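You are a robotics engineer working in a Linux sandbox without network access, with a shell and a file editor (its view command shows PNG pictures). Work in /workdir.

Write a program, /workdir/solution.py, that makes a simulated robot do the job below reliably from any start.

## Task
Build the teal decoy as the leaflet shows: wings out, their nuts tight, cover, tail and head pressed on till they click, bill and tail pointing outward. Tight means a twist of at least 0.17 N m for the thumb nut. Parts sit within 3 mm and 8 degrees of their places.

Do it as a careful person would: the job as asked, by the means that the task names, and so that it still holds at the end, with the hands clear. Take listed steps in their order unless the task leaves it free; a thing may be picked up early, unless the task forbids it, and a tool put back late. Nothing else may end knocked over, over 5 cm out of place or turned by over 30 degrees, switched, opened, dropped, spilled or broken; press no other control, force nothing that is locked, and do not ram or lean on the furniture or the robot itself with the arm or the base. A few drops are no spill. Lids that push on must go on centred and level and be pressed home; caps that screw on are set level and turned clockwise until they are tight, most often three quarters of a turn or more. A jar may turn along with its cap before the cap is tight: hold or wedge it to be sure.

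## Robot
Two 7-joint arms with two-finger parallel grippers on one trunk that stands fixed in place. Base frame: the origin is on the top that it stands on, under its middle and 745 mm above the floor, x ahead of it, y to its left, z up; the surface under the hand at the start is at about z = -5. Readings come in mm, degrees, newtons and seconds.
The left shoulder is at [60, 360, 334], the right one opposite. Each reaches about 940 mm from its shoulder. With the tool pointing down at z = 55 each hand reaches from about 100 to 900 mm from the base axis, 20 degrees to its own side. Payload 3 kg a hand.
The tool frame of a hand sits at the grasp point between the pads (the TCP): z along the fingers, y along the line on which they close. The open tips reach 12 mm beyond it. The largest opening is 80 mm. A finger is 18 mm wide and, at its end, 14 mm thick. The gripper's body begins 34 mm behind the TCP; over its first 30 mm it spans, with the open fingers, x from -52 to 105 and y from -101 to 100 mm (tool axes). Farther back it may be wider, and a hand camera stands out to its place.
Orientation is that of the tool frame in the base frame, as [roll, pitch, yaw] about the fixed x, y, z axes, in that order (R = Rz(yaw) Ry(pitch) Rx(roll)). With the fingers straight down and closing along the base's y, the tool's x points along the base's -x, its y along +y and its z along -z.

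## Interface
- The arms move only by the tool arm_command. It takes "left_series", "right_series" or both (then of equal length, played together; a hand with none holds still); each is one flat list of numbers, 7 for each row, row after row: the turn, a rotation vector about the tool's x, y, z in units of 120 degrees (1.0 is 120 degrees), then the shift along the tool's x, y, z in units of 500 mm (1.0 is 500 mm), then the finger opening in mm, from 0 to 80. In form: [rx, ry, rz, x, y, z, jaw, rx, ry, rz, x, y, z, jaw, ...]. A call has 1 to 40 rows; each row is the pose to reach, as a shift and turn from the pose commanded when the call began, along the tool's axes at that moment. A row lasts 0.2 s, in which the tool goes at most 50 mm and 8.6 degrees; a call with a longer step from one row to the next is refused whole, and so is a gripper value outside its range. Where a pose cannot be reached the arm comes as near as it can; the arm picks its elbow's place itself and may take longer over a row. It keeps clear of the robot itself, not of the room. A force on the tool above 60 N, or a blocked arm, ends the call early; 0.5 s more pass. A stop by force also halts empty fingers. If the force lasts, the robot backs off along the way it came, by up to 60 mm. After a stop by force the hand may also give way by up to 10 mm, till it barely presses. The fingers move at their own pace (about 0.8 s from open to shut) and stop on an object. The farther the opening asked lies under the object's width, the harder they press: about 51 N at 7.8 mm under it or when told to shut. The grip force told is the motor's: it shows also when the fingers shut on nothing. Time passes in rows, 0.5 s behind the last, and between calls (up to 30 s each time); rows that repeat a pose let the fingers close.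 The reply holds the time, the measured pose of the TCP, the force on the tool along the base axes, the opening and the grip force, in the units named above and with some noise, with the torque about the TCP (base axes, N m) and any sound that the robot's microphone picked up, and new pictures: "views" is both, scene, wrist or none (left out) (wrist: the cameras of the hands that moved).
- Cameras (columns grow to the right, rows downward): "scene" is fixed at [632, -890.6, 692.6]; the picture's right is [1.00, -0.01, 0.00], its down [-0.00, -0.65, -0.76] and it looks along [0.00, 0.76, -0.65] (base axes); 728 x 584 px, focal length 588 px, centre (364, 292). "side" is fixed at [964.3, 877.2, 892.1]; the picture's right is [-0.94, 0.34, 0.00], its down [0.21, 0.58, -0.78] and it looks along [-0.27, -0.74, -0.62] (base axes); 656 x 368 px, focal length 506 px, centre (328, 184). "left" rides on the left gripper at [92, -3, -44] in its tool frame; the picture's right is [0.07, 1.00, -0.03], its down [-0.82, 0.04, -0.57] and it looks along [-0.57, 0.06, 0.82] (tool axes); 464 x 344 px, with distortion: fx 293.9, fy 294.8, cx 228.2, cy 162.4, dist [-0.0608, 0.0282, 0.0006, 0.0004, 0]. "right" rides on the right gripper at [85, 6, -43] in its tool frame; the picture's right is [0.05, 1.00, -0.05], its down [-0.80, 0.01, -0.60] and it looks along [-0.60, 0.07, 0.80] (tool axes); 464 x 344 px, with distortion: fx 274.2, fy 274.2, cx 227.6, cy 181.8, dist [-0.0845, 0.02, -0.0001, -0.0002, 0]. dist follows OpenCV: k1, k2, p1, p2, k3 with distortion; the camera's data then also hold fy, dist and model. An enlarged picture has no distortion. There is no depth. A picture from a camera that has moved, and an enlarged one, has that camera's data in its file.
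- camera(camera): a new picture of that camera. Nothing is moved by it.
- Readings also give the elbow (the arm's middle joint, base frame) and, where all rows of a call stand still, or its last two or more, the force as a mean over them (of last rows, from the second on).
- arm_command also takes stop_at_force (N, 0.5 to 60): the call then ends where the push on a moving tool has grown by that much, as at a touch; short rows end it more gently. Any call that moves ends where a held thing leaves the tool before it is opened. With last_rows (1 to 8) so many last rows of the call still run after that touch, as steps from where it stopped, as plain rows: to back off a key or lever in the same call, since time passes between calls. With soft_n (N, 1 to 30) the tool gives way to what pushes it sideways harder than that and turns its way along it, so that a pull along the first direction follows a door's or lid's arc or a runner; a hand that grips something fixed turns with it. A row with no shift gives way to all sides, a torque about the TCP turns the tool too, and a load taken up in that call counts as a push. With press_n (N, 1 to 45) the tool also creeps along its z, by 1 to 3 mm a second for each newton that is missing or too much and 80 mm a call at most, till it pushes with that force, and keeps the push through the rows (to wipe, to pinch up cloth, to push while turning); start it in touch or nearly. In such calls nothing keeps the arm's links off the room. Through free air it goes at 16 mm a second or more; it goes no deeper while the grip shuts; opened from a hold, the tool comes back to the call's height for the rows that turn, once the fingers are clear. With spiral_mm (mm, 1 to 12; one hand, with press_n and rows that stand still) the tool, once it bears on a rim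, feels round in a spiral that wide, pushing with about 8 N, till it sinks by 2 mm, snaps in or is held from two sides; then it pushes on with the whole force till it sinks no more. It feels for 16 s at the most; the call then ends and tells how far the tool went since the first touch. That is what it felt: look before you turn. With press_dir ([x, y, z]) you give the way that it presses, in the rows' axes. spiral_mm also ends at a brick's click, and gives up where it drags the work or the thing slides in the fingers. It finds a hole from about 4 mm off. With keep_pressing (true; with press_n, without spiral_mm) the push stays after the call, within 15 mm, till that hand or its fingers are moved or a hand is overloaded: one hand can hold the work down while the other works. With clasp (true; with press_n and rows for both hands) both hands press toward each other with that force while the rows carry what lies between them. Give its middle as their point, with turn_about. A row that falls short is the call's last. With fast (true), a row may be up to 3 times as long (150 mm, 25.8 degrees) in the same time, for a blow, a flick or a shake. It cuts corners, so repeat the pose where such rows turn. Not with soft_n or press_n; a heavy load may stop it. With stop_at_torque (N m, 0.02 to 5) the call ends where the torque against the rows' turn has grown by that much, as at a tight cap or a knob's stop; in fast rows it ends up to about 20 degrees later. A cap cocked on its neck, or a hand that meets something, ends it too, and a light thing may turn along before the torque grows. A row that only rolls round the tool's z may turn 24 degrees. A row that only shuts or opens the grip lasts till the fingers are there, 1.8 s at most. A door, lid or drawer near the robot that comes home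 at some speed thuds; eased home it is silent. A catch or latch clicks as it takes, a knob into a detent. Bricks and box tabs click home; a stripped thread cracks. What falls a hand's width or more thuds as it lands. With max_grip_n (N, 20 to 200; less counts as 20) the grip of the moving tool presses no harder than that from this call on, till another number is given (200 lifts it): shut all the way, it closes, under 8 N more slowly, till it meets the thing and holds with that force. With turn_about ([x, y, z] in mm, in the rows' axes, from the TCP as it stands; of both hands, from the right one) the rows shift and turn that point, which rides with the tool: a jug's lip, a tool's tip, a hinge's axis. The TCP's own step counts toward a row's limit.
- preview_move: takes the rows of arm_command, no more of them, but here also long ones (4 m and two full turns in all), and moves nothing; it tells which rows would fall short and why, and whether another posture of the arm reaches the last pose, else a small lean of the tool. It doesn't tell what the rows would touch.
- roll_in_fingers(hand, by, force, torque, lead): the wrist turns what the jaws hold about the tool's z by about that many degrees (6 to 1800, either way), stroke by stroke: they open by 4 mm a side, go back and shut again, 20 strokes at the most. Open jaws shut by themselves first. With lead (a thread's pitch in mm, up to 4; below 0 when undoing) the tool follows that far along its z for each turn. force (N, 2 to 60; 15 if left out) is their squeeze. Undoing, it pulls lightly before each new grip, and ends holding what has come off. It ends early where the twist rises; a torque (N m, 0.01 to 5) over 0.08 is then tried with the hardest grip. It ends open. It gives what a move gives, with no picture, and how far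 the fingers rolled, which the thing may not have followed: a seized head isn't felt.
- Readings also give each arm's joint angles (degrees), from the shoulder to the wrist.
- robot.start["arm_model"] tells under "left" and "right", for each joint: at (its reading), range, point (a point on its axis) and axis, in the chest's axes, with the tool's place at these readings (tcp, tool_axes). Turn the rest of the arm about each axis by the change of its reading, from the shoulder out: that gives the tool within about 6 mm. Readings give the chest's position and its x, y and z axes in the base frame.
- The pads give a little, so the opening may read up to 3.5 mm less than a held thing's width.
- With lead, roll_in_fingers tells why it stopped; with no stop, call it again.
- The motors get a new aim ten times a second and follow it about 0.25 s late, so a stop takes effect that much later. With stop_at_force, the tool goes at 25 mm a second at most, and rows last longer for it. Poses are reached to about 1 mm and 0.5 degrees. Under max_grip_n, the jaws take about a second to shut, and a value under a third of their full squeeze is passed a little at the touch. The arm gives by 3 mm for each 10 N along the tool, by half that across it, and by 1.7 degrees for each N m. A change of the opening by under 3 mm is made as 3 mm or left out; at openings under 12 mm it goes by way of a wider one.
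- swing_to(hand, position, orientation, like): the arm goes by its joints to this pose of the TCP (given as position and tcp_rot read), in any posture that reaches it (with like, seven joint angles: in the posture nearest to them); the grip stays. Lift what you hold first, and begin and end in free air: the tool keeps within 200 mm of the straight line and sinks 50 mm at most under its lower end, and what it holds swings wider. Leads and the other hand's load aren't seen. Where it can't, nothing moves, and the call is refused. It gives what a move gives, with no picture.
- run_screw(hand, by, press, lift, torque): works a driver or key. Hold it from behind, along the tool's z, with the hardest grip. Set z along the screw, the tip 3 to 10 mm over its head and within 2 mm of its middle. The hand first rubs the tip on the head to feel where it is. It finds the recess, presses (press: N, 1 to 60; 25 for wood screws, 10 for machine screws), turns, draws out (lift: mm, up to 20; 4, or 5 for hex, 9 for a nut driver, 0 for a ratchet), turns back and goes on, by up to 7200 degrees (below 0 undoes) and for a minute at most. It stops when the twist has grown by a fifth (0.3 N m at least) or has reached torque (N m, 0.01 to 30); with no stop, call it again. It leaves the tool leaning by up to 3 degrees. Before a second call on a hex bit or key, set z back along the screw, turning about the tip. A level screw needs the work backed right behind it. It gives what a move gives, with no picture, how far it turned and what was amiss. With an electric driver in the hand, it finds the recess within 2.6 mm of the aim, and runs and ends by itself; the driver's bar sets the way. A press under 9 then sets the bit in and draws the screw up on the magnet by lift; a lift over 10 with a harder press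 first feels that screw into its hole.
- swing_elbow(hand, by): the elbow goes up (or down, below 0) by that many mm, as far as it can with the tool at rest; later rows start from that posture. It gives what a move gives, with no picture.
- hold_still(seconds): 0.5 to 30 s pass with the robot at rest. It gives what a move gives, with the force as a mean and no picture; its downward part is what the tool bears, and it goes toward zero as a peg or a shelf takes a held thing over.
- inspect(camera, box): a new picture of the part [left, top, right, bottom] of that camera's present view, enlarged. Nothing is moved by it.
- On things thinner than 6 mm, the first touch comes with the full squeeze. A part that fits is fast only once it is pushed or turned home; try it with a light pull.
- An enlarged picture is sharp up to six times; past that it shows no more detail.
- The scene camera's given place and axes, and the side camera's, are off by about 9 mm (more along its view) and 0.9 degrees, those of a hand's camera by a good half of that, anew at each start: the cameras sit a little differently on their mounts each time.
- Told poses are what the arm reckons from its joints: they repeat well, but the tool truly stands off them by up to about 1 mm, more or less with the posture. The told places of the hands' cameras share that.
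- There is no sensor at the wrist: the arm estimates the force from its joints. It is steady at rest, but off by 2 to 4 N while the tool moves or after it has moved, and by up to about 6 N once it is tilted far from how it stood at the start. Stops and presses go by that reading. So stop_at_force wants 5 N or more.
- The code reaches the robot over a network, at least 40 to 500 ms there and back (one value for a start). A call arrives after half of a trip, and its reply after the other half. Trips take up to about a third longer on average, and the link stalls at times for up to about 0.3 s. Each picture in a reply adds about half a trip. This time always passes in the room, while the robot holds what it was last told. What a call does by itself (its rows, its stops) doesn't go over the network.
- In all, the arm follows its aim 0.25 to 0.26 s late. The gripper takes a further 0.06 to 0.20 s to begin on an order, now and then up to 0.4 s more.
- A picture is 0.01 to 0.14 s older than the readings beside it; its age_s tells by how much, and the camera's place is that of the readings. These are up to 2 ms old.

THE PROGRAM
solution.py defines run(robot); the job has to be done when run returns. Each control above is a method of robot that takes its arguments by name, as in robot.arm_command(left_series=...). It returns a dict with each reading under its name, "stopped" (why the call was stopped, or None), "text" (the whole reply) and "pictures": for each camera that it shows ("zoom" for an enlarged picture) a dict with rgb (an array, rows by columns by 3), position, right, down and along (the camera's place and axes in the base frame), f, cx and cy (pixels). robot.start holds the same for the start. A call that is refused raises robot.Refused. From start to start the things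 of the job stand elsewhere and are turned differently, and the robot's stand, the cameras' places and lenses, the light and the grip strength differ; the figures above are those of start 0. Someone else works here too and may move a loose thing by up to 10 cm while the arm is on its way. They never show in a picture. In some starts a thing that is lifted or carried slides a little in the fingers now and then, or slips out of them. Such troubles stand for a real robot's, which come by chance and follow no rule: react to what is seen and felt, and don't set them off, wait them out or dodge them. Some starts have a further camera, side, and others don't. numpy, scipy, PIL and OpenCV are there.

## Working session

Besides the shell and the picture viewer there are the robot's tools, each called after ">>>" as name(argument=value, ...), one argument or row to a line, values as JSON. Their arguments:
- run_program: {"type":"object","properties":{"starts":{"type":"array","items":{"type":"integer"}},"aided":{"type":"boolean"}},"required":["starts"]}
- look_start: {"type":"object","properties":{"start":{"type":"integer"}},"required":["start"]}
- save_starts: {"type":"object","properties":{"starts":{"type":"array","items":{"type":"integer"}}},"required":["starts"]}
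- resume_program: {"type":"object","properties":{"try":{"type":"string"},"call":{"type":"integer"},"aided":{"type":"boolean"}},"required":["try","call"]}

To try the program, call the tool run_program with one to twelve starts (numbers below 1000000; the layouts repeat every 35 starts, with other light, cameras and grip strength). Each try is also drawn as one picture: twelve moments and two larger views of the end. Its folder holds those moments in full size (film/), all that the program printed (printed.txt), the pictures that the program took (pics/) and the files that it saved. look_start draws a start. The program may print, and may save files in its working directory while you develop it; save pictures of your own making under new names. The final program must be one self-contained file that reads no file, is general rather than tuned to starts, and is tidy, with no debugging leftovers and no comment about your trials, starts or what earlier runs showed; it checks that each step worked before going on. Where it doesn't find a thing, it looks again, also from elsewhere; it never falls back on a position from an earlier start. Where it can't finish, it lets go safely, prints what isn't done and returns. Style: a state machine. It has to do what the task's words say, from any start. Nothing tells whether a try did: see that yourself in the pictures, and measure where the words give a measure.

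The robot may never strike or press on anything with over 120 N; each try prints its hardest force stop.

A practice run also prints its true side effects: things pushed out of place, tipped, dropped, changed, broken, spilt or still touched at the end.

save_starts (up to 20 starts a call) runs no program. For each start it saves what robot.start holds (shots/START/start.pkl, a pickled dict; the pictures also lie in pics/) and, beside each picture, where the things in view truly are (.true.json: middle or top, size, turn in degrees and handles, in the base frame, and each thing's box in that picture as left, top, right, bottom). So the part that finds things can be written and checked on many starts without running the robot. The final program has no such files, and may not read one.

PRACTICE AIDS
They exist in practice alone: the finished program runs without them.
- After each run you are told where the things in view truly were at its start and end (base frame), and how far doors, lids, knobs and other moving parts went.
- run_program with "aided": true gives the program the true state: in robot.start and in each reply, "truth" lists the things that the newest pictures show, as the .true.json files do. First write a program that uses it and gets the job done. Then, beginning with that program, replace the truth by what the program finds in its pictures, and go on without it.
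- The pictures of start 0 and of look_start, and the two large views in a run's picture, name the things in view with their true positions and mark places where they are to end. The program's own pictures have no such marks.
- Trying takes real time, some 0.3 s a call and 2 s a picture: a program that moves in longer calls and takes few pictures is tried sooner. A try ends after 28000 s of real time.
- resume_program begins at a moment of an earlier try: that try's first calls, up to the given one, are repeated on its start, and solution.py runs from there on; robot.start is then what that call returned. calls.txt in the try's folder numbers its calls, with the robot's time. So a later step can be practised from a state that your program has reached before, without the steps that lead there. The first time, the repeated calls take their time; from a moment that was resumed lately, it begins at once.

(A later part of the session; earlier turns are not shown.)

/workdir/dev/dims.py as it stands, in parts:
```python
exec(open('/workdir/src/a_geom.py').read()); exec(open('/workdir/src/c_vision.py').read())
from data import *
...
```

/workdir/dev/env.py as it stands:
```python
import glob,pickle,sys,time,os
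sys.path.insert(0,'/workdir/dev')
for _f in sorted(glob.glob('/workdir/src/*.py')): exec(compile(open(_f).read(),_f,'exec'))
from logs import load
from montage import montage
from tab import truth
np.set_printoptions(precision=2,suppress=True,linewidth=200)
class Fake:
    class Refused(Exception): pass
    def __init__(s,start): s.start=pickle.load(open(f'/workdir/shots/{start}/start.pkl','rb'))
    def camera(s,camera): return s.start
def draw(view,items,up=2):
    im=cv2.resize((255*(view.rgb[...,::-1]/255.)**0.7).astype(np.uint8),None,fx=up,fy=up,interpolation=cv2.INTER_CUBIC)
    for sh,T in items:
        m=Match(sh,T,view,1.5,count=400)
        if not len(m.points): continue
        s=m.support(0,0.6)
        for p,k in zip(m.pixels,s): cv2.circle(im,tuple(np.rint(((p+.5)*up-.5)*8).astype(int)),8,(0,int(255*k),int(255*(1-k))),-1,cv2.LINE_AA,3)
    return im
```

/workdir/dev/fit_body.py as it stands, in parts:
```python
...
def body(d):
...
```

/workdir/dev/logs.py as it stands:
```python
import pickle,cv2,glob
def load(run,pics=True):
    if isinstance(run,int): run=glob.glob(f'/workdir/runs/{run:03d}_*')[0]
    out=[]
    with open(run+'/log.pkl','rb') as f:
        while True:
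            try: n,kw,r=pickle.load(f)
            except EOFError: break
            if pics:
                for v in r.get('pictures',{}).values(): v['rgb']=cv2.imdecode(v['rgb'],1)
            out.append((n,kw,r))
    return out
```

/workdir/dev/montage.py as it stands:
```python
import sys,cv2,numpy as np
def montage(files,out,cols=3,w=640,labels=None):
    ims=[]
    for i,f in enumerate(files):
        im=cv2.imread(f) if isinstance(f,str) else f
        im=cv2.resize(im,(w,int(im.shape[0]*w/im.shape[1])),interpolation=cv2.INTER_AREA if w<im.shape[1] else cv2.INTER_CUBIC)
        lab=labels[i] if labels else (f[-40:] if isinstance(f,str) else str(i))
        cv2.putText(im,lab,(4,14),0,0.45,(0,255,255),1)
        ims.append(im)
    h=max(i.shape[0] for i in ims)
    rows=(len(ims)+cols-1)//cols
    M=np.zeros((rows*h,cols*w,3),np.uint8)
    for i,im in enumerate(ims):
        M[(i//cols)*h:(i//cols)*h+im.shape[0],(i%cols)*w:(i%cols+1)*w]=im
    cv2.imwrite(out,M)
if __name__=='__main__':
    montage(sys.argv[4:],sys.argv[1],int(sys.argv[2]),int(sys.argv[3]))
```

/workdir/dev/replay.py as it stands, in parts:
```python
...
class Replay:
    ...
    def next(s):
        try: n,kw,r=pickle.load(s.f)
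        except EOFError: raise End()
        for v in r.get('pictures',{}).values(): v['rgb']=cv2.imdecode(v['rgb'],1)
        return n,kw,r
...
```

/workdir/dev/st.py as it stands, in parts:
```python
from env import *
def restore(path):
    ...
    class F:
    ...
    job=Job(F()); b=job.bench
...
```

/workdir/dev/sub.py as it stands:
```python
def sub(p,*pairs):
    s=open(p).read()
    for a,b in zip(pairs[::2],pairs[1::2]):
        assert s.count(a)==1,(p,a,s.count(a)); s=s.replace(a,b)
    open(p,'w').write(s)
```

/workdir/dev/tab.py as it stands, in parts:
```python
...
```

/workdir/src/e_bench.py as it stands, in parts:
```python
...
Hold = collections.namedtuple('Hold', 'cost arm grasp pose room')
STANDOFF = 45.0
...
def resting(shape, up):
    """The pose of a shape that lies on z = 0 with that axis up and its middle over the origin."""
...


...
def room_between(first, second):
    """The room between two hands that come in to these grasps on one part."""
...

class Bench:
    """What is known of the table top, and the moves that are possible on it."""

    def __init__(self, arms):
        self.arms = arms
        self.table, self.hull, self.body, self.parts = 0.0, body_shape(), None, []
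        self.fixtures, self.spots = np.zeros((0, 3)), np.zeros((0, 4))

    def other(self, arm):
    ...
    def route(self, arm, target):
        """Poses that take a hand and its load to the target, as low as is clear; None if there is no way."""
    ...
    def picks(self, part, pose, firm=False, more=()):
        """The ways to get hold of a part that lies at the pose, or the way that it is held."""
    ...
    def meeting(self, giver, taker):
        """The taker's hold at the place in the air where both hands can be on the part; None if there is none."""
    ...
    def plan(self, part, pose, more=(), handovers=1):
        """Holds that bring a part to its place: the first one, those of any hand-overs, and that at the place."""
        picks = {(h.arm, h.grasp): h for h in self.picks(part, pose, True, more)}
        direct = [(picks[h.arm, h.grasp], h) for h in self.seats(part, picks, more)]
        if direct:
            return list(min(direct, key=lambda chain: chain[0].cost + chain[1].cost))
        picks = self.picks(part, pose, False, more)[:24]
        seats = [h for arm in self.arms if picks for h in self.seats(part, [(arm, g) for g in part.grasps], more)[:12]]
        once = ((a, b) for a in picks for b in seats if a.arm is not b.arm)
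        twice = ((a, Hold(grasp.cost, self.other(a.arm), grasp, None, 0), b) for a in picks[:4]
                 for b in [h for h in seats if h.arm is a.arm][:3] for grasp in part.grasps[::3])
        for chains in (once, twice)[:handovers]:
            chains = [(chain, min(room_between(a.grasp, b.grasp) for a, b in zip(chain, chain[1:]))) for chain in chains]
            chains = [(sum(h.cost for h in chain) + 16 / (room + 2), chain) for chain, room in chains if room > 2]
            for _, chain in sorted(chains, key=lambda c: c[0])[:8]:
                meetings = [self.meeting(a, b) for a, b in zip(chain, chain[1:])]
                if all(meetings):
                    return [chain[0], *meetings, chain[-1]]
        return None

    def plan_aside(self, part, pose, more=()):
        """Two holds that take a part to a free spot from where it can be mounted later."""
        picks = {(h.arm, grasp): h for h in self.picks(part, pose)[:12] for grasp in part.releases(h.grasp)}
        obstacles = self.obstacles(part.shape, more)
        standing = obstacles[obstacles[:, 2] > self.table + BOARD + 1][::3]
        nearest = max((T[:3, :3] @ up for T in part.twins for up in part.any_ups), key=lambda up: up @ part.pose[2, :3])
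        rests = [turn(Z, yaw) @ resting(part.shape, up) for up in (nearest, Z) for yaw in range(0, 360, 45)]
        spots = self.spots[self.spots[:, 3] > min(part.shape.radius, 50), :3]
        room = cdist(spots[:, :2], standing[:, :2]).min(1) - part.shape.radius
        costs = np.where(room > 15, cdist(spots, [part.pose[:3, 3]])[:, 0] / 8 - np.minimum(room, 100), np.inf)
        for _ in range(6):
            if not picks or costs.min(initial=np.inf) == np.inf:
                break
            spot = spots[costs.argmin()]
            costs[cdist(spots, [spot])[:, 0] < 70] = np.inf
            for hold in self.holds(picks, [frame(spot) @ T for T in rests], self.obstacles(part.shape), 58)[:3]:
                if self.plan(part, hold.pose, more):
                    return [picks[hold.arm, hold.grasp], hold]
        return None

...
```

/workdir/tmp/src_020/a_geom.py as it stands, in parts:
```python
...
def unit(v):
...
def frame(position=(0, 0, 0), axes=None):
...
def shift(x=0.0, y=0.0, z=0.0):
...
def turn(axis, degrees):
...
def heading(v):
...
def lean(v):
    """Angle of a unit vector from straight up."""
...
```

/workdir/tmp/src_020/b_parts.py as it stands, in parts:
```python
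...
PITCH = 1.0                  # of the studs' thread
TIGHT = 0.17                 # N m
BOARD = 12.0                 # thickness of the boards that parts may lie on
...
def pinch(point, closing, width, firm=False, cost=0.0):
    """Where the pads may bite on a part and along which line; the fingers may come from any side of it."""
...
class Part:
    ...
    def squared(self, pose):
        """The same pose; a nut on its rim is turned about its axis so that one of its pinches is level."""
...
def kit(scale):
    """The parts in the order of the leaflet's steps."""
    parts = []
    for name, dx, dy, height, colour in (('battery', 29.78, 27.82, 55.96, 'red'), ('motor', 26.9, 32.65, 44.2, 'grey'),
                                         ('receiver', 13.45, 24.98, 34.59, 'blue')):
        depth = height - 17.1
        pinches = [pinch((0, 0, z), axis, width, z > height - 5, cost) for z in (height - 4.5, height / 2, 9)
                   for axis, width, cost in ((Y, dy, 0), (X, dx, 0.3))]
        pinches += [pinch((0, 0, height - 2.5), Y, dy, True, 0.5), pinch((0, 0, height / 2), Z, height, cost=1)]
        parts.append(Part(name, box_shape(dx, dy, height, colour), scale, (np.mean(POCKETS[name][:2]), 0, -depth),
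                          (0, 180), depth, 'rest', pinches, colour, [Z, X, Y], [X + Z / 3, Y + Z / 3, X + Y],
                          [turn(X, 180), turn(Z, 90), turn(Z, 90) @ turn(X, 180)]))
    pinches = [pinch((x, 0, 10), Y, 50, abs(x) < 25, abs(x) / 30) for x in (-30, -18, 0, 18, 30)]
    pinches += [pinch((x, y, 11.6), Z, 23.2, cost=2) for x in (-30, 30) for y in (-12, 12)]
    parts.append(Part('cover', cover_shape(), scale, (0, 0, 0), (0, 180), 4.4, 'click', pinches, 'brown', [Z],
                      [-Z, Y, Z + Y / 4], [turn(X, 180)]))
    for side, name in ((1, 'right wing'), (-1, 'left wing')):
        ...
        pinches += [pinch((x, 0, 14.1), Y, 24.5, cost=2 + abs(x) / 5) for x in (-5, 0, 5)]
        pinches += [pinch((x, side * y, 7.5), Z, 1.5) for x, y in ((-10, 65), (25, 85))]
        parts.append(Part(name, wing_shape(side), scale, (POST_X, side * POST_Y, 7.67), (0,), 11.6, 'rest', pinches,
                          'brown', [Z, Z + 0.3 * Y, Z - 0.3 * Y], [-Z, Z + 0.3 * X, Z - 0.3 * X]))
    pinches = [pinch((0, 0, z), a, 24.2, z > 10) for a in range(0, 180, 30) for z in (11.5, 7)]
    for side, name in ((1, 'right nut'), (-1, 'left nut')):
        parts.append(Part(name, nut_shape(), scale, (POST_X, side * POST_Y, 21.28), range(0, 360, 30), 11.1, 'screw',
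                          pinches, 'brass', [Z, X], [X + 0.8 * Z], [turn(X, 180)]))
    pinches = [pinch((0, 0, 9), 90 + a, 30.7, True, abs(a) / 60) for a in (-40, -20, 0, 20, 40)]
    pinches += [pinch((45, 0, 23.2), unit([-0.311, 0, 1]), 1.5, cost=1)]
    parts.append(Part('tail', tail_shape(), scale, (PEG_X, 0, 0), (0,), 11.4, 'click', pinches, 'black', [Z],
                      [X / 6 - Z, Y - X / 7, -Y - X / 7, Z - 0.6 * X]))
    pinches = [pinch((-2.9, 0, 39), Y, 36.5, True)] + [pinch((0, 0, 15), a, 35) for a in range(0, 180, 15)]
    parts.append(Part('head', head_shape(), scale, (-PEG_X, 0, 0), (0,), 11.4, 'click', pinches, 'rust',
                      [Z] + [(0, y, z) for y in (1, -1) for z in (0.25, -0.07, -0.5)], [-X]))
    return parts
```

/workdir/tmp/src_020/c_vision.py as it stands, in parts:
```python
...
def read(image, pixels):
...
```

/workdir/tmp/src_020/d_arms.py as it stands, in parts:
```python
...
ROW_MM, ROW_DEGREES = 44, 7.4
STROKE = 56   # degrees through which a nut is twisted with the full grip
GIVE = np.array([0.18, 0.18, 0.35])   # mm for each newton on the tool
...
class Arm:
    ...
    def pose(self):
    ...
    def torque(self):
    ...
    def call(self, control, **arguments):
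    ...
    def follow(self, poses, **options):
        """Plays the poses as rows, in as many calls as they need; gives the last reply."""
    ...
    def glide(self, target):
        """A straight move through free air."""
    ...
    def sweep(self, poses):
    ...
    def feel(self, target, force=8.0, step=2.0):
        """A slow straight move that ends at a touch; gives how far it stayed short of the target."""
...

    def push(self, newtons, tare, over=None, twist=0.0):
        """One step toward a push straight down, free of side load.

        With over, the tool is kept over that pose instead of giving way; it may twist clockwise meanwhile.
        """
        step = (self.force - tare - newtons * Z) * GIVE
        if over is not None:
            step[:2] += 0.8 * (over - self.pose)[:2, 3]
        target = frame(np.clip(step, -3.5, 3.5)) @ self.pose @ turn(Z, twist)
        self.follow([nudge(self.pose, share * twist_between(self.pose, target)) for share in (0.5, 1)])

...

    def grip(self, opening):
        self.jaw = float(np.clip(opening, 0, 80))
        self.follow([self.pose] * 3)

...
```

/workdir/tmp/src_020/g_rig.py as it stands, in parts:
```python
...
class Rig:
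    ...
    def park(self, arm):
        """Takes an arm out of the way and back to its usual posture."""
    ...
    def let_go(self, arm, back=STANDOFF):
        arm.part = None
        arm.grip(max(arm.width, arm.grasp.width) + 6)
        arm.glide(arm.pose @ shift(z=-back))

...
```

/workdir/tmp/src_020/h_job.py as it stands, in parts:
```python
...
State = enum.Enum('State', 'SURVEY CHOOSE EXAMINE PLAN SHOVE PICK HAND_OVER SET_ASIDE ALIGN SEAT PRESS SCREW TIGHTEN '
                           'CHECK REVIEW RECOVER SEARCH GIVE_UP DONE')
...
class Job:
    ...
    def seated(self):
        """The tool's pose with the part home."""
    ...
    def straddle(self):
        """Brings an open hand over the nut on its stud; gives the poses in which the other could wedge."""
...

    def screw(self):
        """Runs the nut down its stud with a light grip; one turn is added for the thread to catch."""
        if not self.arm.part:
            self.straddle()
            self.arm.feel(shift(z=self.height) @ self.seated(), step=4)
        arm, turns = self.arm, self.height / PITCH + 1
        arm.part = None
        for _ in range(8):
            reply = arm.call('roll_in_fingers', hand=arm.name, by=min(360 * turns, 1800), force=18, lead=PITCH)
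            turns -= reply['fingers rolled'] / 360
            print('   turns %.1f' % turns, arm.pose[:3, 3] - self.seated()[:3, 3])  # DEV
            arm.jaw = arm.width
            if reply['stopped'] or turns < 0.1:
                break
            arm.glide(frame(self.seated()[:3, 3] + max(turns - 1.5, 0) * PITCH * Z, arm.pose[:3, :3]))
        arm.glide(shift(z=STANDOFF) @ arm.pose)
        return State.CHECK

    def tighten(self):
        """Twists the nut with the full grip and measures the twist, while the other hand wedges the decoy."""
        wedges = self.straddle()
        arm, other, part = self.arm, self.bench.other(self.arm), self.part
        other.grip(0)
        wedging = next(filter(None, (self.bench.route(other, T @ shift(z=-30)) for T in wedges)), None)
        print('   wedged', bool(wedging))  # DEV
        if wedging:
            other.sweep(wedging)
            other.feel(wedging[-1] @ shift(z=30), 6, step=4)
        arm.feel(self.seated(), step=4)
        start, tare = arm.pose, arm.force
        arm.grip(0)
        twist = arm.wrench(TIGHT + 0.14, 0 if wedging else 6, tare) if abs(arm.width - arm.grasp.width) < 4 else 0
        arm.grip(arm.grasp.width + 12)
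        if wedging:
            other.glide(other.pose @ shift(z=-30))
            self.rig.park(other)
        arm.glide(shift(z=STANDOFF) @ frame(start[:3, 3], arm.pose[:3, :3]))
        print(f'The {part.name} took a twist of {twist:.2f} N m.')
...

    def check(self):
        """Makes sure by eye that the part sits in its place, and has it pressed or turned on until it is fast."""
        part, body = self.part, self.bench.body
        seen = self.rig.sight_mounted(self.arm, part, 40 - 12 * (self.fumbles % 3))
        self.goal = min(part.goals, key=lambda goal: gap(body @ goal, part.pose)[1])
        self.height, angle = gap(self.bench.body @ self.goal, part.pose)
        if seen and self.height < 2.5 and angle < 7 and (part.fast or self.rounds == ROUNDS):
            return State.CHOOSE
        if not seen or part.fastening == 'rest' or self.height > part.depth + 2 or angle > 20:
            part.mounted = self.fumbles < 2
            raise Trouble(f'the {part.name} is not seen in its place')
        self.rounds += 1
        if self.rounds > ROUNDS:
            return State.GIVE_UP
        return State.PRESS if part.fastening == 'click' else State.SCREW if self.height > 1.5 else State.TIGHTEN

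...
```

```bash
cd /workdir && python3 - <<'E'
import sys; sys.path.insert(0,'dev')
from logs import load
for run in ('021_start22',):
  L=[l for l in load('runs/'+run,False) if l[0]!='refused']
  for k,(n,kw,r) in enumerate(L):
    if n=='roll_in_fingers':
        h=kw['hand']; p=next(l[2] for l in L[k-1::-1] if h+'_position' in l[2]); print(h[0],p[h+'_joint angles'][6],r[h+'_joint angles'][6],'dz %.1f'%(r[h+'_position'][2]-p[h+'_position'][2]),r['fingers rolled'],r['strokes'],'%.1f'%(r['time_s']-p['time_s']),r[h+'_width'])
E
```

```text
r -28.0 -31.5 dz -1.6 720.0 6 54.3 37.1
r -31.5 -31.1 dz -2.3 720.0 6 57.3 36.3
r -31.1 39.2 dz 0.1 129.0 3 17.3 37.1
r 39.2 39.5 dz -0.2 1.0 2 12.1 35.9
r 39.5 54.9 dz -0.4 16.0 2 12.3 35.9
r 54.9 60.7 dz 0.0 2.0 2 12.6 35.9
r 60.7 101.9 dz -0.1 45.0 1 7.7 35.9
```

```bash
cd /workdir && python3 - <<'E'
import sys; sys.path.insert(0,'dev')
from sub import sub
s=open('src/d_arms.py').read()
i=s.index('    def push('); j=s.index('    def grip(')
s=s[:i]+'''    def push(self, newtons, tare, over=None):
        """One step toward a push straight down; the tool gives way to the side unless it is to stay over a pose."""
        step = (self.force - tare - newtons * Z) * GIVE
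        if over is not None:
            step[:2] += 0.8 * (over - self.pose)[:2, 3]
        self.follow([frame(share * np.clip(step, -3.5, 3.5)) @ self.pose for share in (0.5, 1)])

    def roll(self, degrees, squeeze, torque):
        """Turns a nut clockwise in the fingers; gives the degrees rolled and whether the twist reached the torque."""
        reply = self.call('roll_in_fingers', hand=self.name, by=degrees, force=squeeze, torque=torque, lead=PITCH)
        self.jaw = self.width
        return reply['fingers rolled'], 'rose to the torque' in (reply['stopped'] or '')

'''+s[j:]
s=s.replace("STROKE = 56 ","STROKE = 45 ")
open('src/d_arms.py','w').write(s)
s=open('src/h_job.py').read()
i=s.index('    def screw('); j=s.index('    def check(')
s=s[:i]+'''    def screw(self):
        """Runs the nut down its stud with a light grip until it is snug."""
        if not self.arm.part:
            self.straddle()
            self.arm.feel(shift(z=self.height) @ self.seated(), step=4)
        arm, turns = self.arm, self.height / PITCH
        arm.part = None
        for _ in range(8):
            rolled, snug = arm.roll(720, 18, SNUG)
            turns -= rolled / 360
            print('   turns %.1f' % turns, arm.pose[:3, 3] - self.seated()[:3, 3])  # DEV
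            if snug or turns < -2:
                break
            arm.glide(frame(self.seated()[:3, 3] + max(turns - 0.5, 0) * PITCH * Z, arm.pose[:3, :3]))
        arm.glide(shift(z=STANDOFF) @ arm.pose)
        return State.CHECK

    def tighten(self):
        """Twists the nut with the full grip until it is well past tight, while the other hand wedges the decoy."""
        wedges = self.straddle()
        arm, other, part = self.arm, self.bench.other(self.arm), self.part
        other.grip(0)
        wedging = next(filter(None, (self.bench.route(other, T @ shift(z=-30)) for T in wedges)), None)
        print('   wedged', bool(wedging))  # DEV
        if wedging:
            other.sweep(wedging)
            other.feel(wedging[-1] @ shift(z=30), 6, step=4)
        arm.feel(self.seated(), step=4)
        stroke, excess = (STROKE, 0.12) if wedging else (STROKE / 3, 0.05)
        _, part.fast = arm.roll(stroke, 60, TIGHT + excess / self.rounds)
        if wedging:
            other.glide(other.pose @ shift(z=-30))
            self.rig.park(other)
        arm.glide(shift(z=STANDOFF) @ arm.pose)
        return State.CHECK if part.fast else State.SCREW

'''+s[j:]
open('src/h_job.py','w').write(s)
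sub('src/a_geom.py',"TIGHT = 0.17                 # N m","SNUG, TIGHT = 0.08, 0.17     # twists of a nut, in N m")
sub('src/g_rig.py','''        arm.part = None
        arm.grip(max(arm.width, arm.grasp.width) + 6)
''','''        """Opens the hand, though not so far that the backs of its fingers jam, and draws it back."""
        arm.part = None
        arm.grip(max(arm.width, arm.grasp.width) + 6)
        if arm.width < arm.jaw - 0.7:
            arm.grip(min(arm.width - 1.2, arm.jaw - 3))
            print('   eased', arm.width)  # DEV
''')
sub('src/b_parts.py',"for z in (height - 4.5, height / 2, 9)","for z in (height - 3, height / 2, 9)",
"pinches += [pinch((0, 0, height - 2.5), Y, dy, True, 0.5), pinch((0, 0, height / 2), Z, height, cost=1)]","pinches += [pinch((0, 0, height / 2), Z, height, cost=1)]")
E
python3 - <<'E'
import sys,glob; sys.path.insert(0,'dev')
from logs import load
import numpy as np
for run in sorted(glob.glob('runs/019*')+glob.glob('runs/020*')):
    try: L=[l for l in load(run,False) if l[0]!='refused']
    except Exception as e: continue
    last={'left':80,'right':80}; d=[]
    for n,kw,r in L:
        for h in last:
            s=kw.get(h+'_series')
            if s:
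                if last[h]==0 and s[-1]>0 and len(s)==21: d.append(round(r[h+'_width']-s[-1],1))
                last[h]=s[-1]
    print(run,d)
E
grep -n "tail" runs/020_start7/out.txt | sed -n 1,22p | cut -c1-150; sed -n '/^PICK tail/,/^RECOVER/p' runs/020_start7/out.txt | head -30 | cut -c1-220
```

```text
runs/019_start14 [-0.5, 0.4, 0.2, 0.2, 0.4, -0.3, 0.1, 0.3, -0.3, 0.8, 0.5, -0.2, 0.1, -0.2, 0.3, 0.5]
runs/019_start2 [0.0, 0.0, -0.4, 0.5, 0.2, 0.4, -0.5, 0.2, -0.2, -0.1, -0.2, 0.4, 0.0, 0.7]
runs/019_start20 [0.5, 0.4, -0.1, 0.1, 0.0, 0.0, 0.3, 0.5, 0.0, -0.2, 0.3]
runs/019_start22 []
runs/019_start7 [0.1, -0.2, -0.3, 0.3, 0.1, -0.4, -0.0, 0.3, 0.5, 0.2, 0.2]
runs/019_start8 [0.3, 0.0, -1.8, 0.0, -0.0, -0.3, 0.2, 0.2, -0.2, 0.6, 0.2, 0.4, -0.0, 0.2]
runs/020_start12 [0.3, -3.5]
runs/020_start14 [-0.4, 0.4, 0.2, 0.2, 0.4, -0.3, 0.3, 0.3, -0.2, -0.2, -0.2, -0.2, 0.3, -0.1, -0.3, -0.3, 0.3, -0.2, 0.3]
runs/020_start22 [0.3, 0.0, 0.0, 0.6, 0.1, -0.1, 0.2, 0.2, 0.2, 0.2, 0.2, 0.4, 0.4, -0.0, -0.0, 0.4, 0.3, -0.2, 0.3]
runs/020_start7 [0.4, -0.3, 0.3, 0.4, -0.3, 0.3, 0.3, -0.2, -0.1, -0.4, -0.1, -0.1, -0.1, -0.1, -0.1]
7:   found tail 0.66 [454.94 311.78  22.62] 1
286:EXAMINE tail  #538 t=1721
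288:PLAN tail  #544 t=1738
290:PICK tail  #544 t=1738
294:Trouble: the tail slipped out of the right hand
295:RECOVER tail  #551 t=1762
297:SEARCH tail  #559 t=1795
299:   found tail 0.73 [508.07 301.04  17.15] 170
300:CHOOSE tail  #592 t=1833
301:EXAMINE tail  #592 t=1833
303:PLAN tail  #596 t=1853
304:SHOVE tail  #596 t=1853
305:RECOVER tail  #601 t=1876
307:SEARCH tail  #612 t=1914
309:   found tail 0.72 [521.91 293.17  16.87] 170
310:CHOOSE tail  #644 t=1953
311:EXAMINE tail  #644 t=1953
313:PLAN tail  #648 t=1972
314:SHOVE tail  #648 t=1972
316:RECOVER tail  #653 t=1998
318:SEARCH tail  #663 t=2032
320:   found tail 0.73 [531.06 291.28  17.12] 169
PICK tail  #544 t=1738
   last look 0.75 [-0.35 -0.05 -0.12  0.02 -0.11  0.04]
   took 29.6 32.4 [0.  0.9 1. ] [0.63 0.22]
      [551 arm_command] stopped in row 2 (right hand): the held thing left the tool; the commanded pose is now the measured one
Trouble: the tail slipped out of the right hand
RECOVER tail  #551 t=1762Traceback (most recent call last):
  File "<stdin>", line 61, in <module>
  File "/workdir/dev/sub.py", line 4, in sub
    assert s.count(a)==1,(p,a,s.count(a)); s=s.replace(a,b)
           ^^^^^^^^^^^^^
AssertionError: ('src/a_geom.py', 'TIGHT = 0.17                 # N m', 0)
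```

```bash
cd /workdir && python3 - <<'E'
import sys; sys.path.insert(0,'dev')
from sub import sub
sub('src/b_parts.py',"TIGHT = 0.17                 # N m","SNUG, TIGHT = 0.08, 0.17     # twists of a nut, in N m")
sub('src/g_rig.py','''        arm.part = None
        arm.grip(max(arm.width, arm.grasp.width) + 6)
''','''        """Opens the hand, though not so far that the backs of its fingers jam, and draws it back."""
        arm.part = None
        arm.grip(max(arm.width, arm.grasp.width) + 6)
        if arm.width < arm.jaw - 0.7:
            arm.grip(min(arm.width - 1.2, arm.jaw - 3))
            print('   eased', arm.width)  # DEV
''')
sub('src/b_parts.py',"for z in (height - 4.5, height / 2, 9)","for z in (height - 3, height / 2, 9)",
"pinches += [pinch((0, 0, height - 2.5), Y, dy, True, 0.5), pinch((0, 0, height / 2), Z, height, cost=1)]","pinches += [pinch((0, 0, height / 2), Z, height, cost=1)]")
E
cat > dev/stable.py <<'E'
from env import *
from scipy.spatial import ConvexHull
def stable(part):
    sh=part.shape; g=np.stack(np.meshgrid(*[np.arange(a,b,0.75) for a,b in zip(sh.low,sh.high)]),-1).reshape(-1,3)
    g=g[np.random.default_rng(0).permutation(len(g))[:60000]]
    ins=np.zeros(len(g),bool)
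    for s in sh.solids:
        for k in range(0,len(g),10000): ins[k:k+10000]|=(g[k:k+10000]@s.normals.T<=s.offsets).all(1)
    com=g[ins].mean(0); P=sh.corners[ConvexHull(sh.corners).vertices]-com
    n=6000; k=np.arange(n)+.5; z=1-2*k/n; U=np.c_[np.sqrt(1-z*z)*np.cos(k*2.39996),np.sqrt(1-z*z)*np.sin(k*2.39996),z]
    h=-(U@P.T).min(1); nb=cKDTree(U).query(U,14)[1]; nxt=nb[np.arange(n),h[nb].argmin(1)]
    for _ in range(9): nxt=nxt[nxt]
    ids,c=np.unique(nxt,return_counts=True)
    return [(U[i],w/n,h[i]) for i,w in sorted(zip(ids,c),key=lambda x:-x[1])]
if __name__=='__main__':
    out={}
    for p in kit(1):
        out[p.name]=S=[s for s in stable(p) if s[1]>0.012]
        if 'left' in p.name: continue
        A=np.array([T[:3,:3]@u for T in p.twins for u in p.any_ups])
        print(p.name,'; '.join('%s %.0f%% miss%.0f'%(u,100*w,np.degrees(np.arccos((A@u).max()))) for u,w,h in S[:8]))
    pickle.dump(out,open('tmp/stable.pkl','wb'))
E
python3 dev/stable.py; cat src/f_find.py; sed -n '/^def fit_part/,/^def calibrate/p' src/c_vision.py
```

```text
battery [0.02 1.   0.01] 22% miss1; [-0.01 -1.   -0.01] 21% miss1; [-1.   -0.02  0.  ] 19% miss1; [ 1.   -0.02 -0.  ] 19% miss1; [-0.01 -0.01 -1.  ] 6% miss1; [0.01 0.02 1.  ] 6% miss1; [0.72 0.69 0.  ] 2% miss1; [ 0.75 -0.66  0.  ] 2% miss4
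motor [ 1.   -0.02 -0.  ] 23% miss1; [-1.   -0.02  0.  ] 22% miss1; [0.02 1.   0.01] 17% miss1; [-0.01 -1.   -0.01] 15% miss1; [0.01 0.02 1.  ] 10% miss1; [-0.01 -0.01 -1.  ] 9% miss1
receiver [ 1.   -0.02 -0.  ] 31% miss1; [-1.   -0.02  0.  ] 30% miss1; [0.02 1.   0.01] 10% miss1; [-0.01 -1.   -0.01] 10% miss1; [0.01 0.02 1.  ] 6% miss1; [-0.01 -0.01 -1.  ] 5% miss1; [-0.48 -0.88 -0.  ] 2% miss28; [ 0.48 -0.88  0.01] 1% miss16
cover [ 0.01  0.03 -1.  ] 34% miss2; [0.01 0.02 1.  ] 32% miss1; [ 0.    1.   -0.04] 6% miss2; [ 0.01 -1.   -0.06] 6% miss4; [-0.    0.99 -0.16] 4% miss9; [-0.01 -0.98  0.19] 4% miss11; [ 0.   -0.96 -0.27] 3% miss15; [0.   0.96 0.29] 2% miss17
right wing [ 0.05 -0.05  1.  ] 50% miss4; [ 0.02 -0.03 -1.  ] 48% miss2
right nut [-0.01 -0.01 -1.  ] 27% miss1; [0.01 0.02 1.  ] 14% miss1; [0.96 0.28 0.01] 2% miss16; [-0.99 -0.11  0.02] 1% miss89; [1.   0.07 0.01] 1% miss4; [-0.99  0.11  0.01] 1% miss89; [-0.78  0.63  0.01] 1% miss89; [ 0.48 -0.88  0.01] 1% miss61
tail [0.01 0.02 1.  ] 36% miss1; [0.15 0.99 0.02] 16% miss17; [ 0.15 -0.06 -0.99] 16% miss3; [ 0.17  0.03 -0.98] 16% miss2; [ 0.15 -0.99  0.01] 13% miss17; [ 0.03 -0.98  0.22] 1% miss16
head [ 0.04 -1.   -0.03] 37% miss3; [ 0.    1.   -0.04] 21% miss2; [0.24 0.97 0.01] 18% miss14; [0.01 0.02 1.  ] 8% miss1; [-0.84 -0.54  0.05] 7% miss33; [-0.85  0.53  0.05] 7% miss32; [-0.76 -0.65  0.05] 1% miss41; [0.57 0.05 0.82] 1% miss35


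# ---------------------------------------------------------------- finding things on the table

CELL, CORNER, CELLS = 2.0, np.array([200.0, -660.0]), np.array([370, 660])
DIRECTIONS = 12
# Hues as the logarithms of red and of blue over green, with the table as grey, and how far they may be off.
HUES = {'red': ((0.7, -0.15), (0.3, 0.3)), 'rust': ((0.48, -0.27), (0.2, 0.2)), 'brass': ((0.22, -0.62), (0.18, 0.32)),
        'brown': ((0.1, -0.11), (0.12, 0.14)), 'blue': ((-0.1, 0.4), (0.3, 0.2)), 'black': ((0.04, 0), (0.16, 0.14)),
        'grey': ((0.12, -0.12), (0.25, 0.28))}


class Chart:
    """What views from above show on level planes over the table: edges, by their direction, and hues."""

    def __init__(self, views, table):
        self.views, self.table, self.layers = views, table, {}
        self.hues = {v: np.log((v.smooth[..., ::2] + 8) / (v.smooth[..., 1:2] + 8)) for v in views}
        greys = [np.median([self.hues[w][::9, ::9] for w in views if w.mount is v.mount], axis=(0, 1, 2)) for v in views]
        for view, grey in zip(views, greys):
            self.hues[view] -= grey
        self.sheets = [sheet for sheet in map(self.sheet, views) if sheet]

    def sheet(self, view):
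        """A view laid flat on the table; its channels are the edge directions and, last, what it covers."""
        x, y = (np.arange(2 * n) * CELL / 2 + c - CELL / 4 for n, c in zip(CELLS, CORNER))
        back = invert(view.pose)[:3]
        lens = np.array([[view.f, 0, view.centre[0]], [0, view.f, view.centre[1]], [0, 0, 1]])
        H = lens @ back @ [[CELL / 2, 0, x[0]], [0, CELL / 2, y[0]], [0, 0, self.table], [0, 0, 1]]
        clear = np.pad(np.ones(view.size[::-1] - 6, np.uint8), 3)
        for shape, T in view.blockers[:1]:
            for solid in shape.solids:
                outline = np.clip(view.project(carry(T, solid.rings.reshape(-1, 3))), -3000, 3000)
                cv2.fillConvexPoly(clear, cv2.convexHull(outline.astype(np.int32)), 0)
        covered = cv2.warpPerspective(clear, H, (len(x), len(y)), flags=cv2.WARP_INVERSE_MAP)[::2, ::2]
        left, top, width, height = cv2.boundingRect(covered)
        if min(width, height) < 4:
            return None
        covered = covered[top:top + height, left:left + width].astype(np.float32)
        flat = cv2.warpPerspective(np.sqrt(view.smooth + 10), H @ [[1, 0, 2 * left], [0, 1, 2 * top], [0, 0, 1]],
                                   (2 * width, 2 * height), flags=cv2.WARP_INVERSE_MAP | cv2.INTER_LINEAR,
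                                   borderMode=cv2.BORDER_REPLICATE)
        rise = cv2.Sobel(flat, cv2.CV_32F, 1, 0, scale=0.125) + 1j * cv2.Sobel(flat, cv2.CV_32F, 0, 1, scale=0.125)
        doubled = (rise ** 2).sum(-1)
        strength = abs(doubled) / (abs(doubled) + 0.06)
        channels = []
        for k in range(DIRECTIONS):
            edges = strength * (0.5 - 0.5 * np.cos(np.angle(doubled) - np.float32(2 * np.pi * k / DIRECTIONS))) ** 10
            edges = cv2.resize(cv2.dilate(edges, np.ones((3, 3))), (width, height), interpolation=cv2.INTER_AREA)
            channels.append(cv2.GaussianBlur(edges, (0, 0), 0.6) * covered)
        return view.pose[:3, 3], (left, top), channels + [covered]

    def layer(self, z):
        """The edges that the views agree on at a height, 0 to 100 for each direction and cell."""
        if z not in self.layers:
            total = np.zeros((DIRECTIONS + 1, *CELLS[::-1]), np.float32)
            for eye, corner, channels in self.sheets:
                shrink = (eye[2] - z) / (eye[2] - self.table)
                under = (eye[:2] - CORNER) / CELL
                offset = under + shrink * (corner - under)
                left, top = np.maximum(offset.astype(int), 0)
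                window = total[:, top:top + channels[0].shape[0], left:left + channels[0].shape[1]]
                for part, channel in zip(window, channels):
                    part += cv2.warpAffine(channel, np.c_[shrink * np.eye(2), offset - (left, top)], part.shape[::-1])
            self.layers[z] = (100 * total[:-1] / (total[-1] + 0.4)).astype(np.int16)
        return self.layers[z]

    def guesses(self, shape, ups, levels, allowed, count=6):
        """The resting poses at which most of a shape's outline lies on edges, within the allowed cells."""
        found = []
        for up, level in itertools.product(ups, levels):
            rest = shift(z=level) @ resting(shape, up)
            index, fraction, _, _ = shape.outline(carry(invert(rest), 3000 * Z), 40 + int(shape.radius / 2))
            points = carry(rest, shape.on_edges(index, fraction))
            angles = heading((carry(rest, shape.on_edges(index, fraction + 0.1)) - points).T)
            layers = [self.layer(z) for z in 4 * np.rint(points[:, 2] / 4)]
            rim = int(np.linalg.norm(points[:, :2], axis=1).max() / CELL) + 1
            width, height = CELLS - 2 * rim
            crosswise = (abs(wrap(angles, 180)) > 45).astype(int)
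            for yaw in np.linspace(0, 360, min(3 * rim, 120), endpoint=False):
                cells = np.rint(carry(turn(Z, yaw), points)[:, :2] / CELL).astype(int) + rim
                directions = np.rint((angles + yaw) * DIRECTIONS / 180).astype(int) % DIRECTIONS
                totals = np.zeros((2, height, width), np.int16)
                for layer, group, k, (i, j) in zip(layers, crosswise, directions, cells):
                    totals[group] += layer[k, j:j + height, i:i + width]
                total = totals[0] + totals[1] + 2 * np.minimum(*totals)
                _, best, _, cell = cv2.minMaxLoc(total * allowed[rim:-rim, rim:-rim])
                found.append((best / len(points), shift(*CORNER + CELL * np.add(cell, rim)) @ turn(Z, yaw) @ rest))
        kept, marks = [], shape.skin(8)[::1 + len(shape.skin(8)) // 150]
        for _, T in sorted(found, key=lambda f: -f[0])[:150]:
            if len(kept) < count and all(cdist(carry(T, marks), carry(K, shape.skin())).min(1).max() > 6 for K in kept):
                kept.append(T)
        return kept

    def showing(self, points, share=0.3):
        return [view for view in self.views if view.holds(view.project(points)).mean() > share]

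    def likeness(self, part, T, things):
        """How well the hue at a pose suits the part, from 0 to 1."""
        hues, skin = [np.zeros((1, 2))], part.shape.skin()
        for view in self.showing(carry(T, skin)):
            points = carry(T, skin[~part.shape.hides(skin, carry(invert(T), view.pose[:3, 3]))])
            hues.append(read(self.hues[view], view.project(points)[None])[0, view.shows(points, things)])
        hue, leeway = HUES[part.colour]
        return np.exp(-0.1 * (((np.median(np.vstack(hues), 0) - hue) / leeway) ** 2).sum() ** 2)

    def find(self, part, ups, levels, things, allowed):
        """The pose of a part that the views bear out best, and how well."""
        found = [(None, 0.0)]
        for guess in self.guesses(part.shape, ups, levels, allowed):
            T, merit = fit_part(part, guess, self.showing(carry(guess, part.shape.corners)), things, count=110)
            found.append((T, merit * self.likeness(part, T, things)))
        return max(found, key=lambda f: f[1])

    def ground(self, things):
        """Points on the boards, and bare level spots among the things, each with its free radius."""
        places = np.dstack([*(CORNER[:, None, None] + CELL * np.indices(CELLS[::-1])[::-1]),
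                            np.full(CELLS[::-1], self.table + BOARD)])
        votes = np.zeros(CELLS[::-1])
        for view in self.views:
            pixels = view.project(places)
            red, blue = cv2.split(read(self.hues[view], pixels))
            votes += view.holds(pixels) * np.where((red > 0.15) & (blue < -0.2) & (red - blue > 0.45), 2, -1)
        orange = cv2.morphologyEx((votes > 0) & ~cv2.dilate(footprint(things), disc(8)), cv2.MORPH_OPEN, disc(10))
        covered = cv2.dilate(footprint(things[1:]), disc(24))
        boards = np.zeros_like(orange)
        count, labels = cv2.connectedComponents(cv2.dilate(orange, disc(12)) | covered)
        for label in range(1, count):
            cells = cv2.findNonZero(orange * (labels == label))
            if cells is not None and max(cv2.minAreaRect(cells)[1]) * CELL < 340:
                cv2.fillConvexPoly(boards, cv2.boxPoints(cv2.minAreaRect(cells)).astype(np.int32), 1)
        boards = cv2.dilate(boards | orange, disc(4))
        edges = np.where(boards, *(self.layer(4 * round(z / 4)).max(0) for z in (self.table + BOARD + 4, self.table)))
        bare = ((edges < 45) | covered) & (votes != 0) & (cv2.morphologyEx(boards, cv2.MORPH_GRADIENT, disc(6)) == 0)
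        among = np.array([carry(T, shape.middle)[:2] for shape, T in things] + [(360, 450), (360, -450)])
        inside = cv2.fillConvexPoly(np.zeros_like(orange), cv2.convexHull(np.int32((among - CORNER) / CELL)), 1)
        places[boards == 0, 2] = self.table
        spots = np.dstack([places, CELL * cv2.distanceTransform(bare, cv2.DIST_L2, 3) * inside])[::8, ::8]
        return places[::2, ::2][boards[::2, ::2] > 0] - 1.5 * Z, spots.reshape(-1, 4)


def disc(radius):
    return cv2.getStructuringElement(cv2.MORPH_ELLIPSE, (2 * int(radius / CELL) + 1,) * 2)


def footprint(things):
    """The cells that the things stand over."""
    covered = np.zeros(CELLS[::-1], np.uint8)
    for shape, T in things:
        for solid in shape.solids:
            cells = np.rint((carry(T, solid.rings.reshape(-1, 3))[:, :2] - CORNER) / CELL)
            cv2.fillConvexPoly(covered, cv2.convexHull(cells.astype(np.int32)), 1)
    return covered
def fit_part(part, guess, views, blockers, count=260):
    """The best fit of a loose part, among the ways round that look alike, and its merit."""
    for sigma, reach in ((spread(4, 4, 6, 6), 8), (spread(2, 2, 3, 3), 3)):
        fits = [fit(part.shape, guess @ twin, views, sigma, reach, blockers, count=count) for twin in part.twins]
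        guess, merit, _ = max(fits, key=lambda f: f[1])
    return part.squared(guess), merit


def calibrate(shape, guess, views):
```

```bash
cd /workdir && python3 - <<'E'
import sys; sys.path.insert(0,'dev')
from sub import sub
sub('src/b_parts.py',"[X / 6 - Z, Y - X / 7, -Y - X / 7, Z - 0.6 * X]","[X / 6 - Z, X / 7 + Y, X / 7 - Y, Z - 0.6 * X]",
"for z in (0.25, -0.07, -0.5)], [-X]))","for z in (0.25, -0.07, -0.5)],\n                      [-X, 0.6 * Y - X, -0.6 * Y - X, X / 4 + Y, X / 4 - Y, 0.7 * X + Z]))")
E
cat > dev/t23.py <<'E'
from st import *
job,b,L=restore('runs/020_start7/state_65.pkl'); S=pickle.load(open('tmp/stable.pkl','rb')); del L
rng=np.random.default_rng(1)
for i,p in enumerate(b.parts):
    if 'left' in p.name or (len(sys.argv)>1 and p.name.split()[-1] not in sys.argv): continue
    for j,q in enumerate(b.parts): q.pose,q.mounted=(b.body@q.goals[0],True) if j<i else (None,False)
    ups=[]
    for u,w,h in S[p.name][:6]:
        if all(u@v<0.97 for v in ups) and not (i<4 and min(u[:2])<-0.5) and not ('nut' in p.name and len(ups)>2): ups.append(u)
    for u in ups:
        out=''; t=time.time()
        for xy in ((450,330),(600,-280),(730,300)):
            for yaw in np.arange(3)*120+rng.uniform(0,120):
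                p.pose=p.squared(shift(*xy,b.table+BOARD)@turn(Z,yaw)@resting(p.shape,u))
                H=b.plan(p,p.pose)
                out+=str(len(H)-2) if H else 'a' if b.plan_aside(p,p.pose) else '2' if b.plan(p,p.pose,handovers=2) else 'X' if b.picks(p,p.pose) else 'N'
            out+=' '
        print(p.name,u,out,'%.0fs'%(time.time()-t),flush=True)
E
(python3 dev/t23.py battery motor receiver cover > tmp/a.txt 2>&1 &) ; timeout 560 python3 dev/t23.py wing nut tail head; cat tmp/a.txt
```

```text
right wing [ 0.05 -0.05  1.  ] 000 000 000  1s
right wing [ 0.02 -0.03 -1.  ] 222 222 222  47s
right nut [-0.01 -0.01 -1.  ] 111 111 111  7s
right nut [0.01 0.02 1.  ] 000 000 000  2s
right nut [0.96 0.28 0.01] aaa aXa aaa  10s
tail [0.01 0.02 1.  ] 000 000 000  1s
tail [0.15 0.99 0.02] XXX XXX XXX  41s
tail [ 0.15 -0.06 -0.99] XXX XXX XXX  60s
tail [ 0.15 -0.99  0.01] XXX XXX XXX  43s
tail [ 0.03 -0.98  0.22] XXX XXX XXX  45s
head [ 0.04 -1.   -0.03] 111 1a1 111  5s
head [ 0.    1.   -0.04] 111 111 111  4s
head [0.01 0.02 1.  ] 000 000 000  1s
head [-0.84 -0.54  0.05] 111 1a1 111  4s
head [-0.85  0.53  0.05] 111 11a 1a1  4s
battery [0.02 1.   0.01] 111 111 111  4s
battery [ 1.   -0.02 -0.  ] 111 111 111  4s
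battery [-0.01 -0.01 -1.  ] 111 111 111  4s
battery [0.01 0.02 1.  ] 000 000 000  1s
motor [ 1.   -0.02 -0.  ] 111 111 111  4s
motor [0.02 1.   0.01] 111 111 1a1  5s
motor [0.01 0.02 1.  ] 000 000 000  1s
motor [-0.01 -0.01 -1.  ] 111 111 111  4s
receiver [ 1.   -0.02 -0.  ] 111 111 111  4s
receiver [0.02 1.   0.01] 111 111 1a1  7s
receiver [0.01 0.02 1.  ] 000 000 000  1s
receiver [-0.01 -0.01 -1.  ] 111 111 111  5s
cover [ 0.01  0.03 -1.  ] 111 111 111  5s
cover [0.01 0.02 1.  ] 000 000 000  2s
cover [ 0.    1.   -0.04] 111 111 111  5s
```

```bash
cd /workdir && cat > dev/t24.py <<'E'
from env import *
p=kit(1)[8]
d=collections.defaultdict(list)
for g in p.grasps[::2]:
    y=g.pose[:3,1]; d[round(heading(y)%180),round(abs(y[2]),1)].append((round(lean(-g.pose[:3,2])*np.sign(g.pose[0,2]+1e-6)),round(g.width,1)))
for k in d: print(k,[(int(a),float(b)) for a,b in d[k]])
F=[g for g in p.grasps if g.firm]
for g in p.grasps[::6]:
    print(round(heading(g.pose[:3,1])%180),round(lean(-g.pose[:3,2])*np.sign(g.pose[0,2]+1e-6)),'%.1f'%max(room_between(g,f) for f in F),end=' | ')
E
python3 dev/t24.py
```

```text
(50, np.float64(0.0)) [(150, 35.1), (135, 35.1)]
(70, np.float64(0.0)) [(180, 32.4), (165, 31.4), (150, 30.6), (135, 30.6), (120, 30.6), (105, 30.6), (90, 30.6), (75, 30.9), (60, 32.4), (45, 32.4), (30, 31.4), (15, 31.4), (0, 32.4), (-15, 34.0), (-120, 34.0), (-135, 32.4), (-150, 31.4), (-165, 31.4)]
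(90, np.float64(0.0)) [(180, 30.7), (165, 30.7), (150, 30.7), (135, 30.7), (120, 30.7), (105, 30.7), (90, 30.7), (75, 30.7), (60, 30.7), (45, 30.7), (30, 30.7), (15, 30.7), (0, 30.7), (-15, 30.7), (-30, 30.7), (-120, 30.7), (-135, 30.7), (-150, 30.7), (-165, 30.7)]
(110, np.float64(0.0)) [(180, 32.4), (165, 31.4), (150, 30.6), (135, 30.6), (120, 30.6), (105, 30.6), (90, 30.6), (75, 30.9), (60, 32.4), (45, 32.4), (30, 31.4), (15, 31.4), (0, 32.4), (-15, 34.0), (-120, 34.0), (-135, 32.4), (-150, 31.4), (-165, 31.4)]
(130, np.float64(0.0)) [(150, 35.1), (135, 35.1)]
(180, np.float64(1.0)) [(90, 1.4), (94, 1.4), (99, 1.4), (99, 1.4), (94, 1.4)]
(0, np.float64(1.0)) [(90, 1.4), (-86, 1.4), (-81, 1.4), (-78, 1.4), (-75, 1.4), (-73, 1.4), (-73, 1.4), (-73, 1.4), (-75, 1.4), (-78, 1.4), (-81, 1.4), (-86, 1.4)]
50 150 1.9 | 70 165 0.0 | 70 120 0.0 | 70 75 0.0 | 70 30 0.0 | 70 -15 0.0 | 70 -150 0.0 | 90 165 0.0 | 90 120 0.0 | 90 75 0.0 | 90 30 0.0 | 90 -15 0.0 | 90 -135 0.0 | 110 180 0.0 | 110 135 0.0 | 110 90 0.0 | 110 45 0.0 | 110 0 0.0 | 110 -135 0.0 | 130 150 1.9 | 180 94 0.0 | 180 94 0.0 | 0 -81 15.0 | 0 -73 15.0 | 0 -75 15.0 | 0 -86 7.6 | 
```

```bash
cd /workdir && python3 - <<'E'
import sys; sys.path.insert(0,'dev')
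from sub import sub
s=open('src/e_bench.py').read()
i=s.index('        picks = self.picks(part, pose, False, more)[:24]'); j=s.index('    def plan_aside(')
s=s[:i]+'''        pairs = list(itertools.product(self.arms, part.grasps))
        picks = self.picks(part, pose, False, more)[:40]
        seats = self.seats(part, pairs, more) if picks else []
        once = ((a, b) for a in picks for b in partners(a, seats)[:2])
        twice = ((a, between, b) for between in (Hold(grasp.cost, arm, grasp, None, 0) for arm, grasp in pairs)
                 for b in partners(between, seats)[:1] for a in partners(between, picks)[:1])
        for chains in (once, twice)[:handovers]:
            for chain in sorted(chains, key=lambda chain: sum(hold.cost for hold in chain))[:12]:
                meetings = [self.meeting(a, b) for a, b in zip(chain, chain[1:])]
                if all(meetings):
                    return [chain[0], *meetings, chain[-1]]
        return None

'''+s[j:]
s=s.replace('''class Bench:''','''def partners(hold, others):
    """Those of the other hand's holds that can be taken at the same time as this one, the best first."""
    rooms = [(h, room_between(hold.grasp, h.grasp)) for h in others if h.arm is not hold.arm]
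    return sorted((h._replace(cost=h.cost + 16 / (room + 2)) for h, room in rooms if room > 2), key=lambda h: h.cost)


class Bench:''')
open('src/e_bench.py','w').write(s)
sub('src/b_parts.py',"""    pinches = [pinch((0, 0, 9), 90 + a, 30.7, True, abs(a) / 60) for a in (-40, -20, 0, 20, 40)]
    pinches += [pinch((45, 0, 23.2), unit([-0.311, 0, 1]), 1.5, cost=1)]
""","""    pinches = [pinch((0, 0, 9), 90 + a, 30.7, True, abs(a) / 20) for a in (-20, 0, 20)]
    pinches += [pinch((x, y, 9.2 + 0.311 * x), unit([-0.311, 0, 1]), 1.5, cost=1) for x, y in ((45, 0), (42, 8), (42, -8))]
    pinches += [pinch((0, 0, 8.7), Z, 17.3, cost=1)]
""")
E
(python3 dev/t23.py battery cover nut head > tmp/a.txt 2>&1 &) ; timeout 560 python3 dev/t23.py wing tail; cat tmp/a.txt
```

```text
right wing [ 0.05 -0.05  1.  ] 000 000 000  1s
right wing [ 0.02 -0.03 -1.  ] 222 222 222  49s
tail [0.01 0.02 1.  ] 000 000 000  1s
tail [0.15 0.99 0.02] XXX XXX XXX  62s
tail [ 0.15 -0.06 -0.99] XXX XXX XXX  60s
tail [ 0.15 -0.99  0.01] XXX XXX XXX  63s
tail [ 0.03 -0.98  0.22] XXX XXX XXX  61s
battery [0.02 1.   0.01] 111 111 111  4s
battery [ 1.   -0.02 -0.  ] 111 111 111  4s
battery [-0.01 -0.01 -1.  ] 111 111 111  4s
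battery [0.01 0.02 1.  ] 000 000 000  1s
cover [ 0.01  0.03 -1.  ] 111 111 111  5s
cover [0.01 0.02 1.  ] 000 000 000  2s
cover [ 0.    1.   -0.04] 111 111 111  5s
right nut [-0.01 -0.01 -1.  ] 111 111 111  7s
right nut [0.01 0.02 1.  ] 000 000 000  2s
right nut [0.96 0.28 0.01] aaa aXX Xaa  18s
head [ 0.04 -1.   -0.03] 111 1a1 111  5s
head [ 0.    1.   -0.04] 111 111 111  4s
head [0.01 0.02 1.  ] 000 000 000  1s
head [-0.84 -0.54  0.05] 111 1a1 111  4s
head [-0.85  0.53  0.05] 111 11a 1a1  4s
```

```bash
cd /workdir && cat > dev/t25.py <<'E'
from st import *
job,b,L=restore('runs/020_start7/state_65.pkl'); del L
p=b.parts[8]
for j,q in enumerate(b.parts): q.pose,q.mounted=(b.body@q.goals[0],True) if j<8 else (None,False)
print(b.body[:3,3],heading(b.body[:3,0]))
seats=b.seats(p,list(itertools.product(b.arms,p.grasps))); print(len(seats),[(h.arm.name[0],round(lean(-h.grasp.pose[:3,2])*np.sign(h.grasp.pose[0,2]))) for h in seats])
for u in ([0.15,0.99,0],[0.16,0,-0.99]):
    p.pose=shift(600,-280,b.table+BOARD)@resting(p.shape,unit(u)); picks=b.picks(p,p.pose); print(len(picks),collections.Counter(round(h.grasp.width) for h in picks))
    C=[(a,c) for a in picks for c in partners(a,seats)]; print('once',len(C),[bool(b.meeting(*c)) for c in C[:10]])
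    M=[Hold(0,a,g,None,0) for a in b.arms for g in p.grasps]
    print('mid',sum(bool(partners(m,seats)) for m in M),sum(bool(partners(m,picks)) for m in M),sum(bool(partners(m,picks) and partners(m,seats)) for m in M))
E
python3 dev/t25.py
```

```text
[602.03 -18.77  58.72] 19.434508268816227
30 [('r', 0), ('l', 0), ('l', 0), ('r', 0), ('r', 0), ('l', 0), ('l', 0), ('r', 0), ('l', 0), ('r', 0), ('l', 0), ('l', 15), ('l', -15), ('l', -15), ('r', 15), ('r', -15), ('r', 0), ('r', -15), ('l', 15), ('l', -15), ('r', 15), ('l', 15), ('l', -15), ('l', -15), ('r', -15), ('l', -15), ('r', -15), ('r', -15), ('r', -15), ('r', 15)]
23 Counter({1: 14, 17: 9})
once 0 []
mid 0 221 0
6 Counter({31: 3, 32: 3})
once 0 []
mid 0 54 0
```

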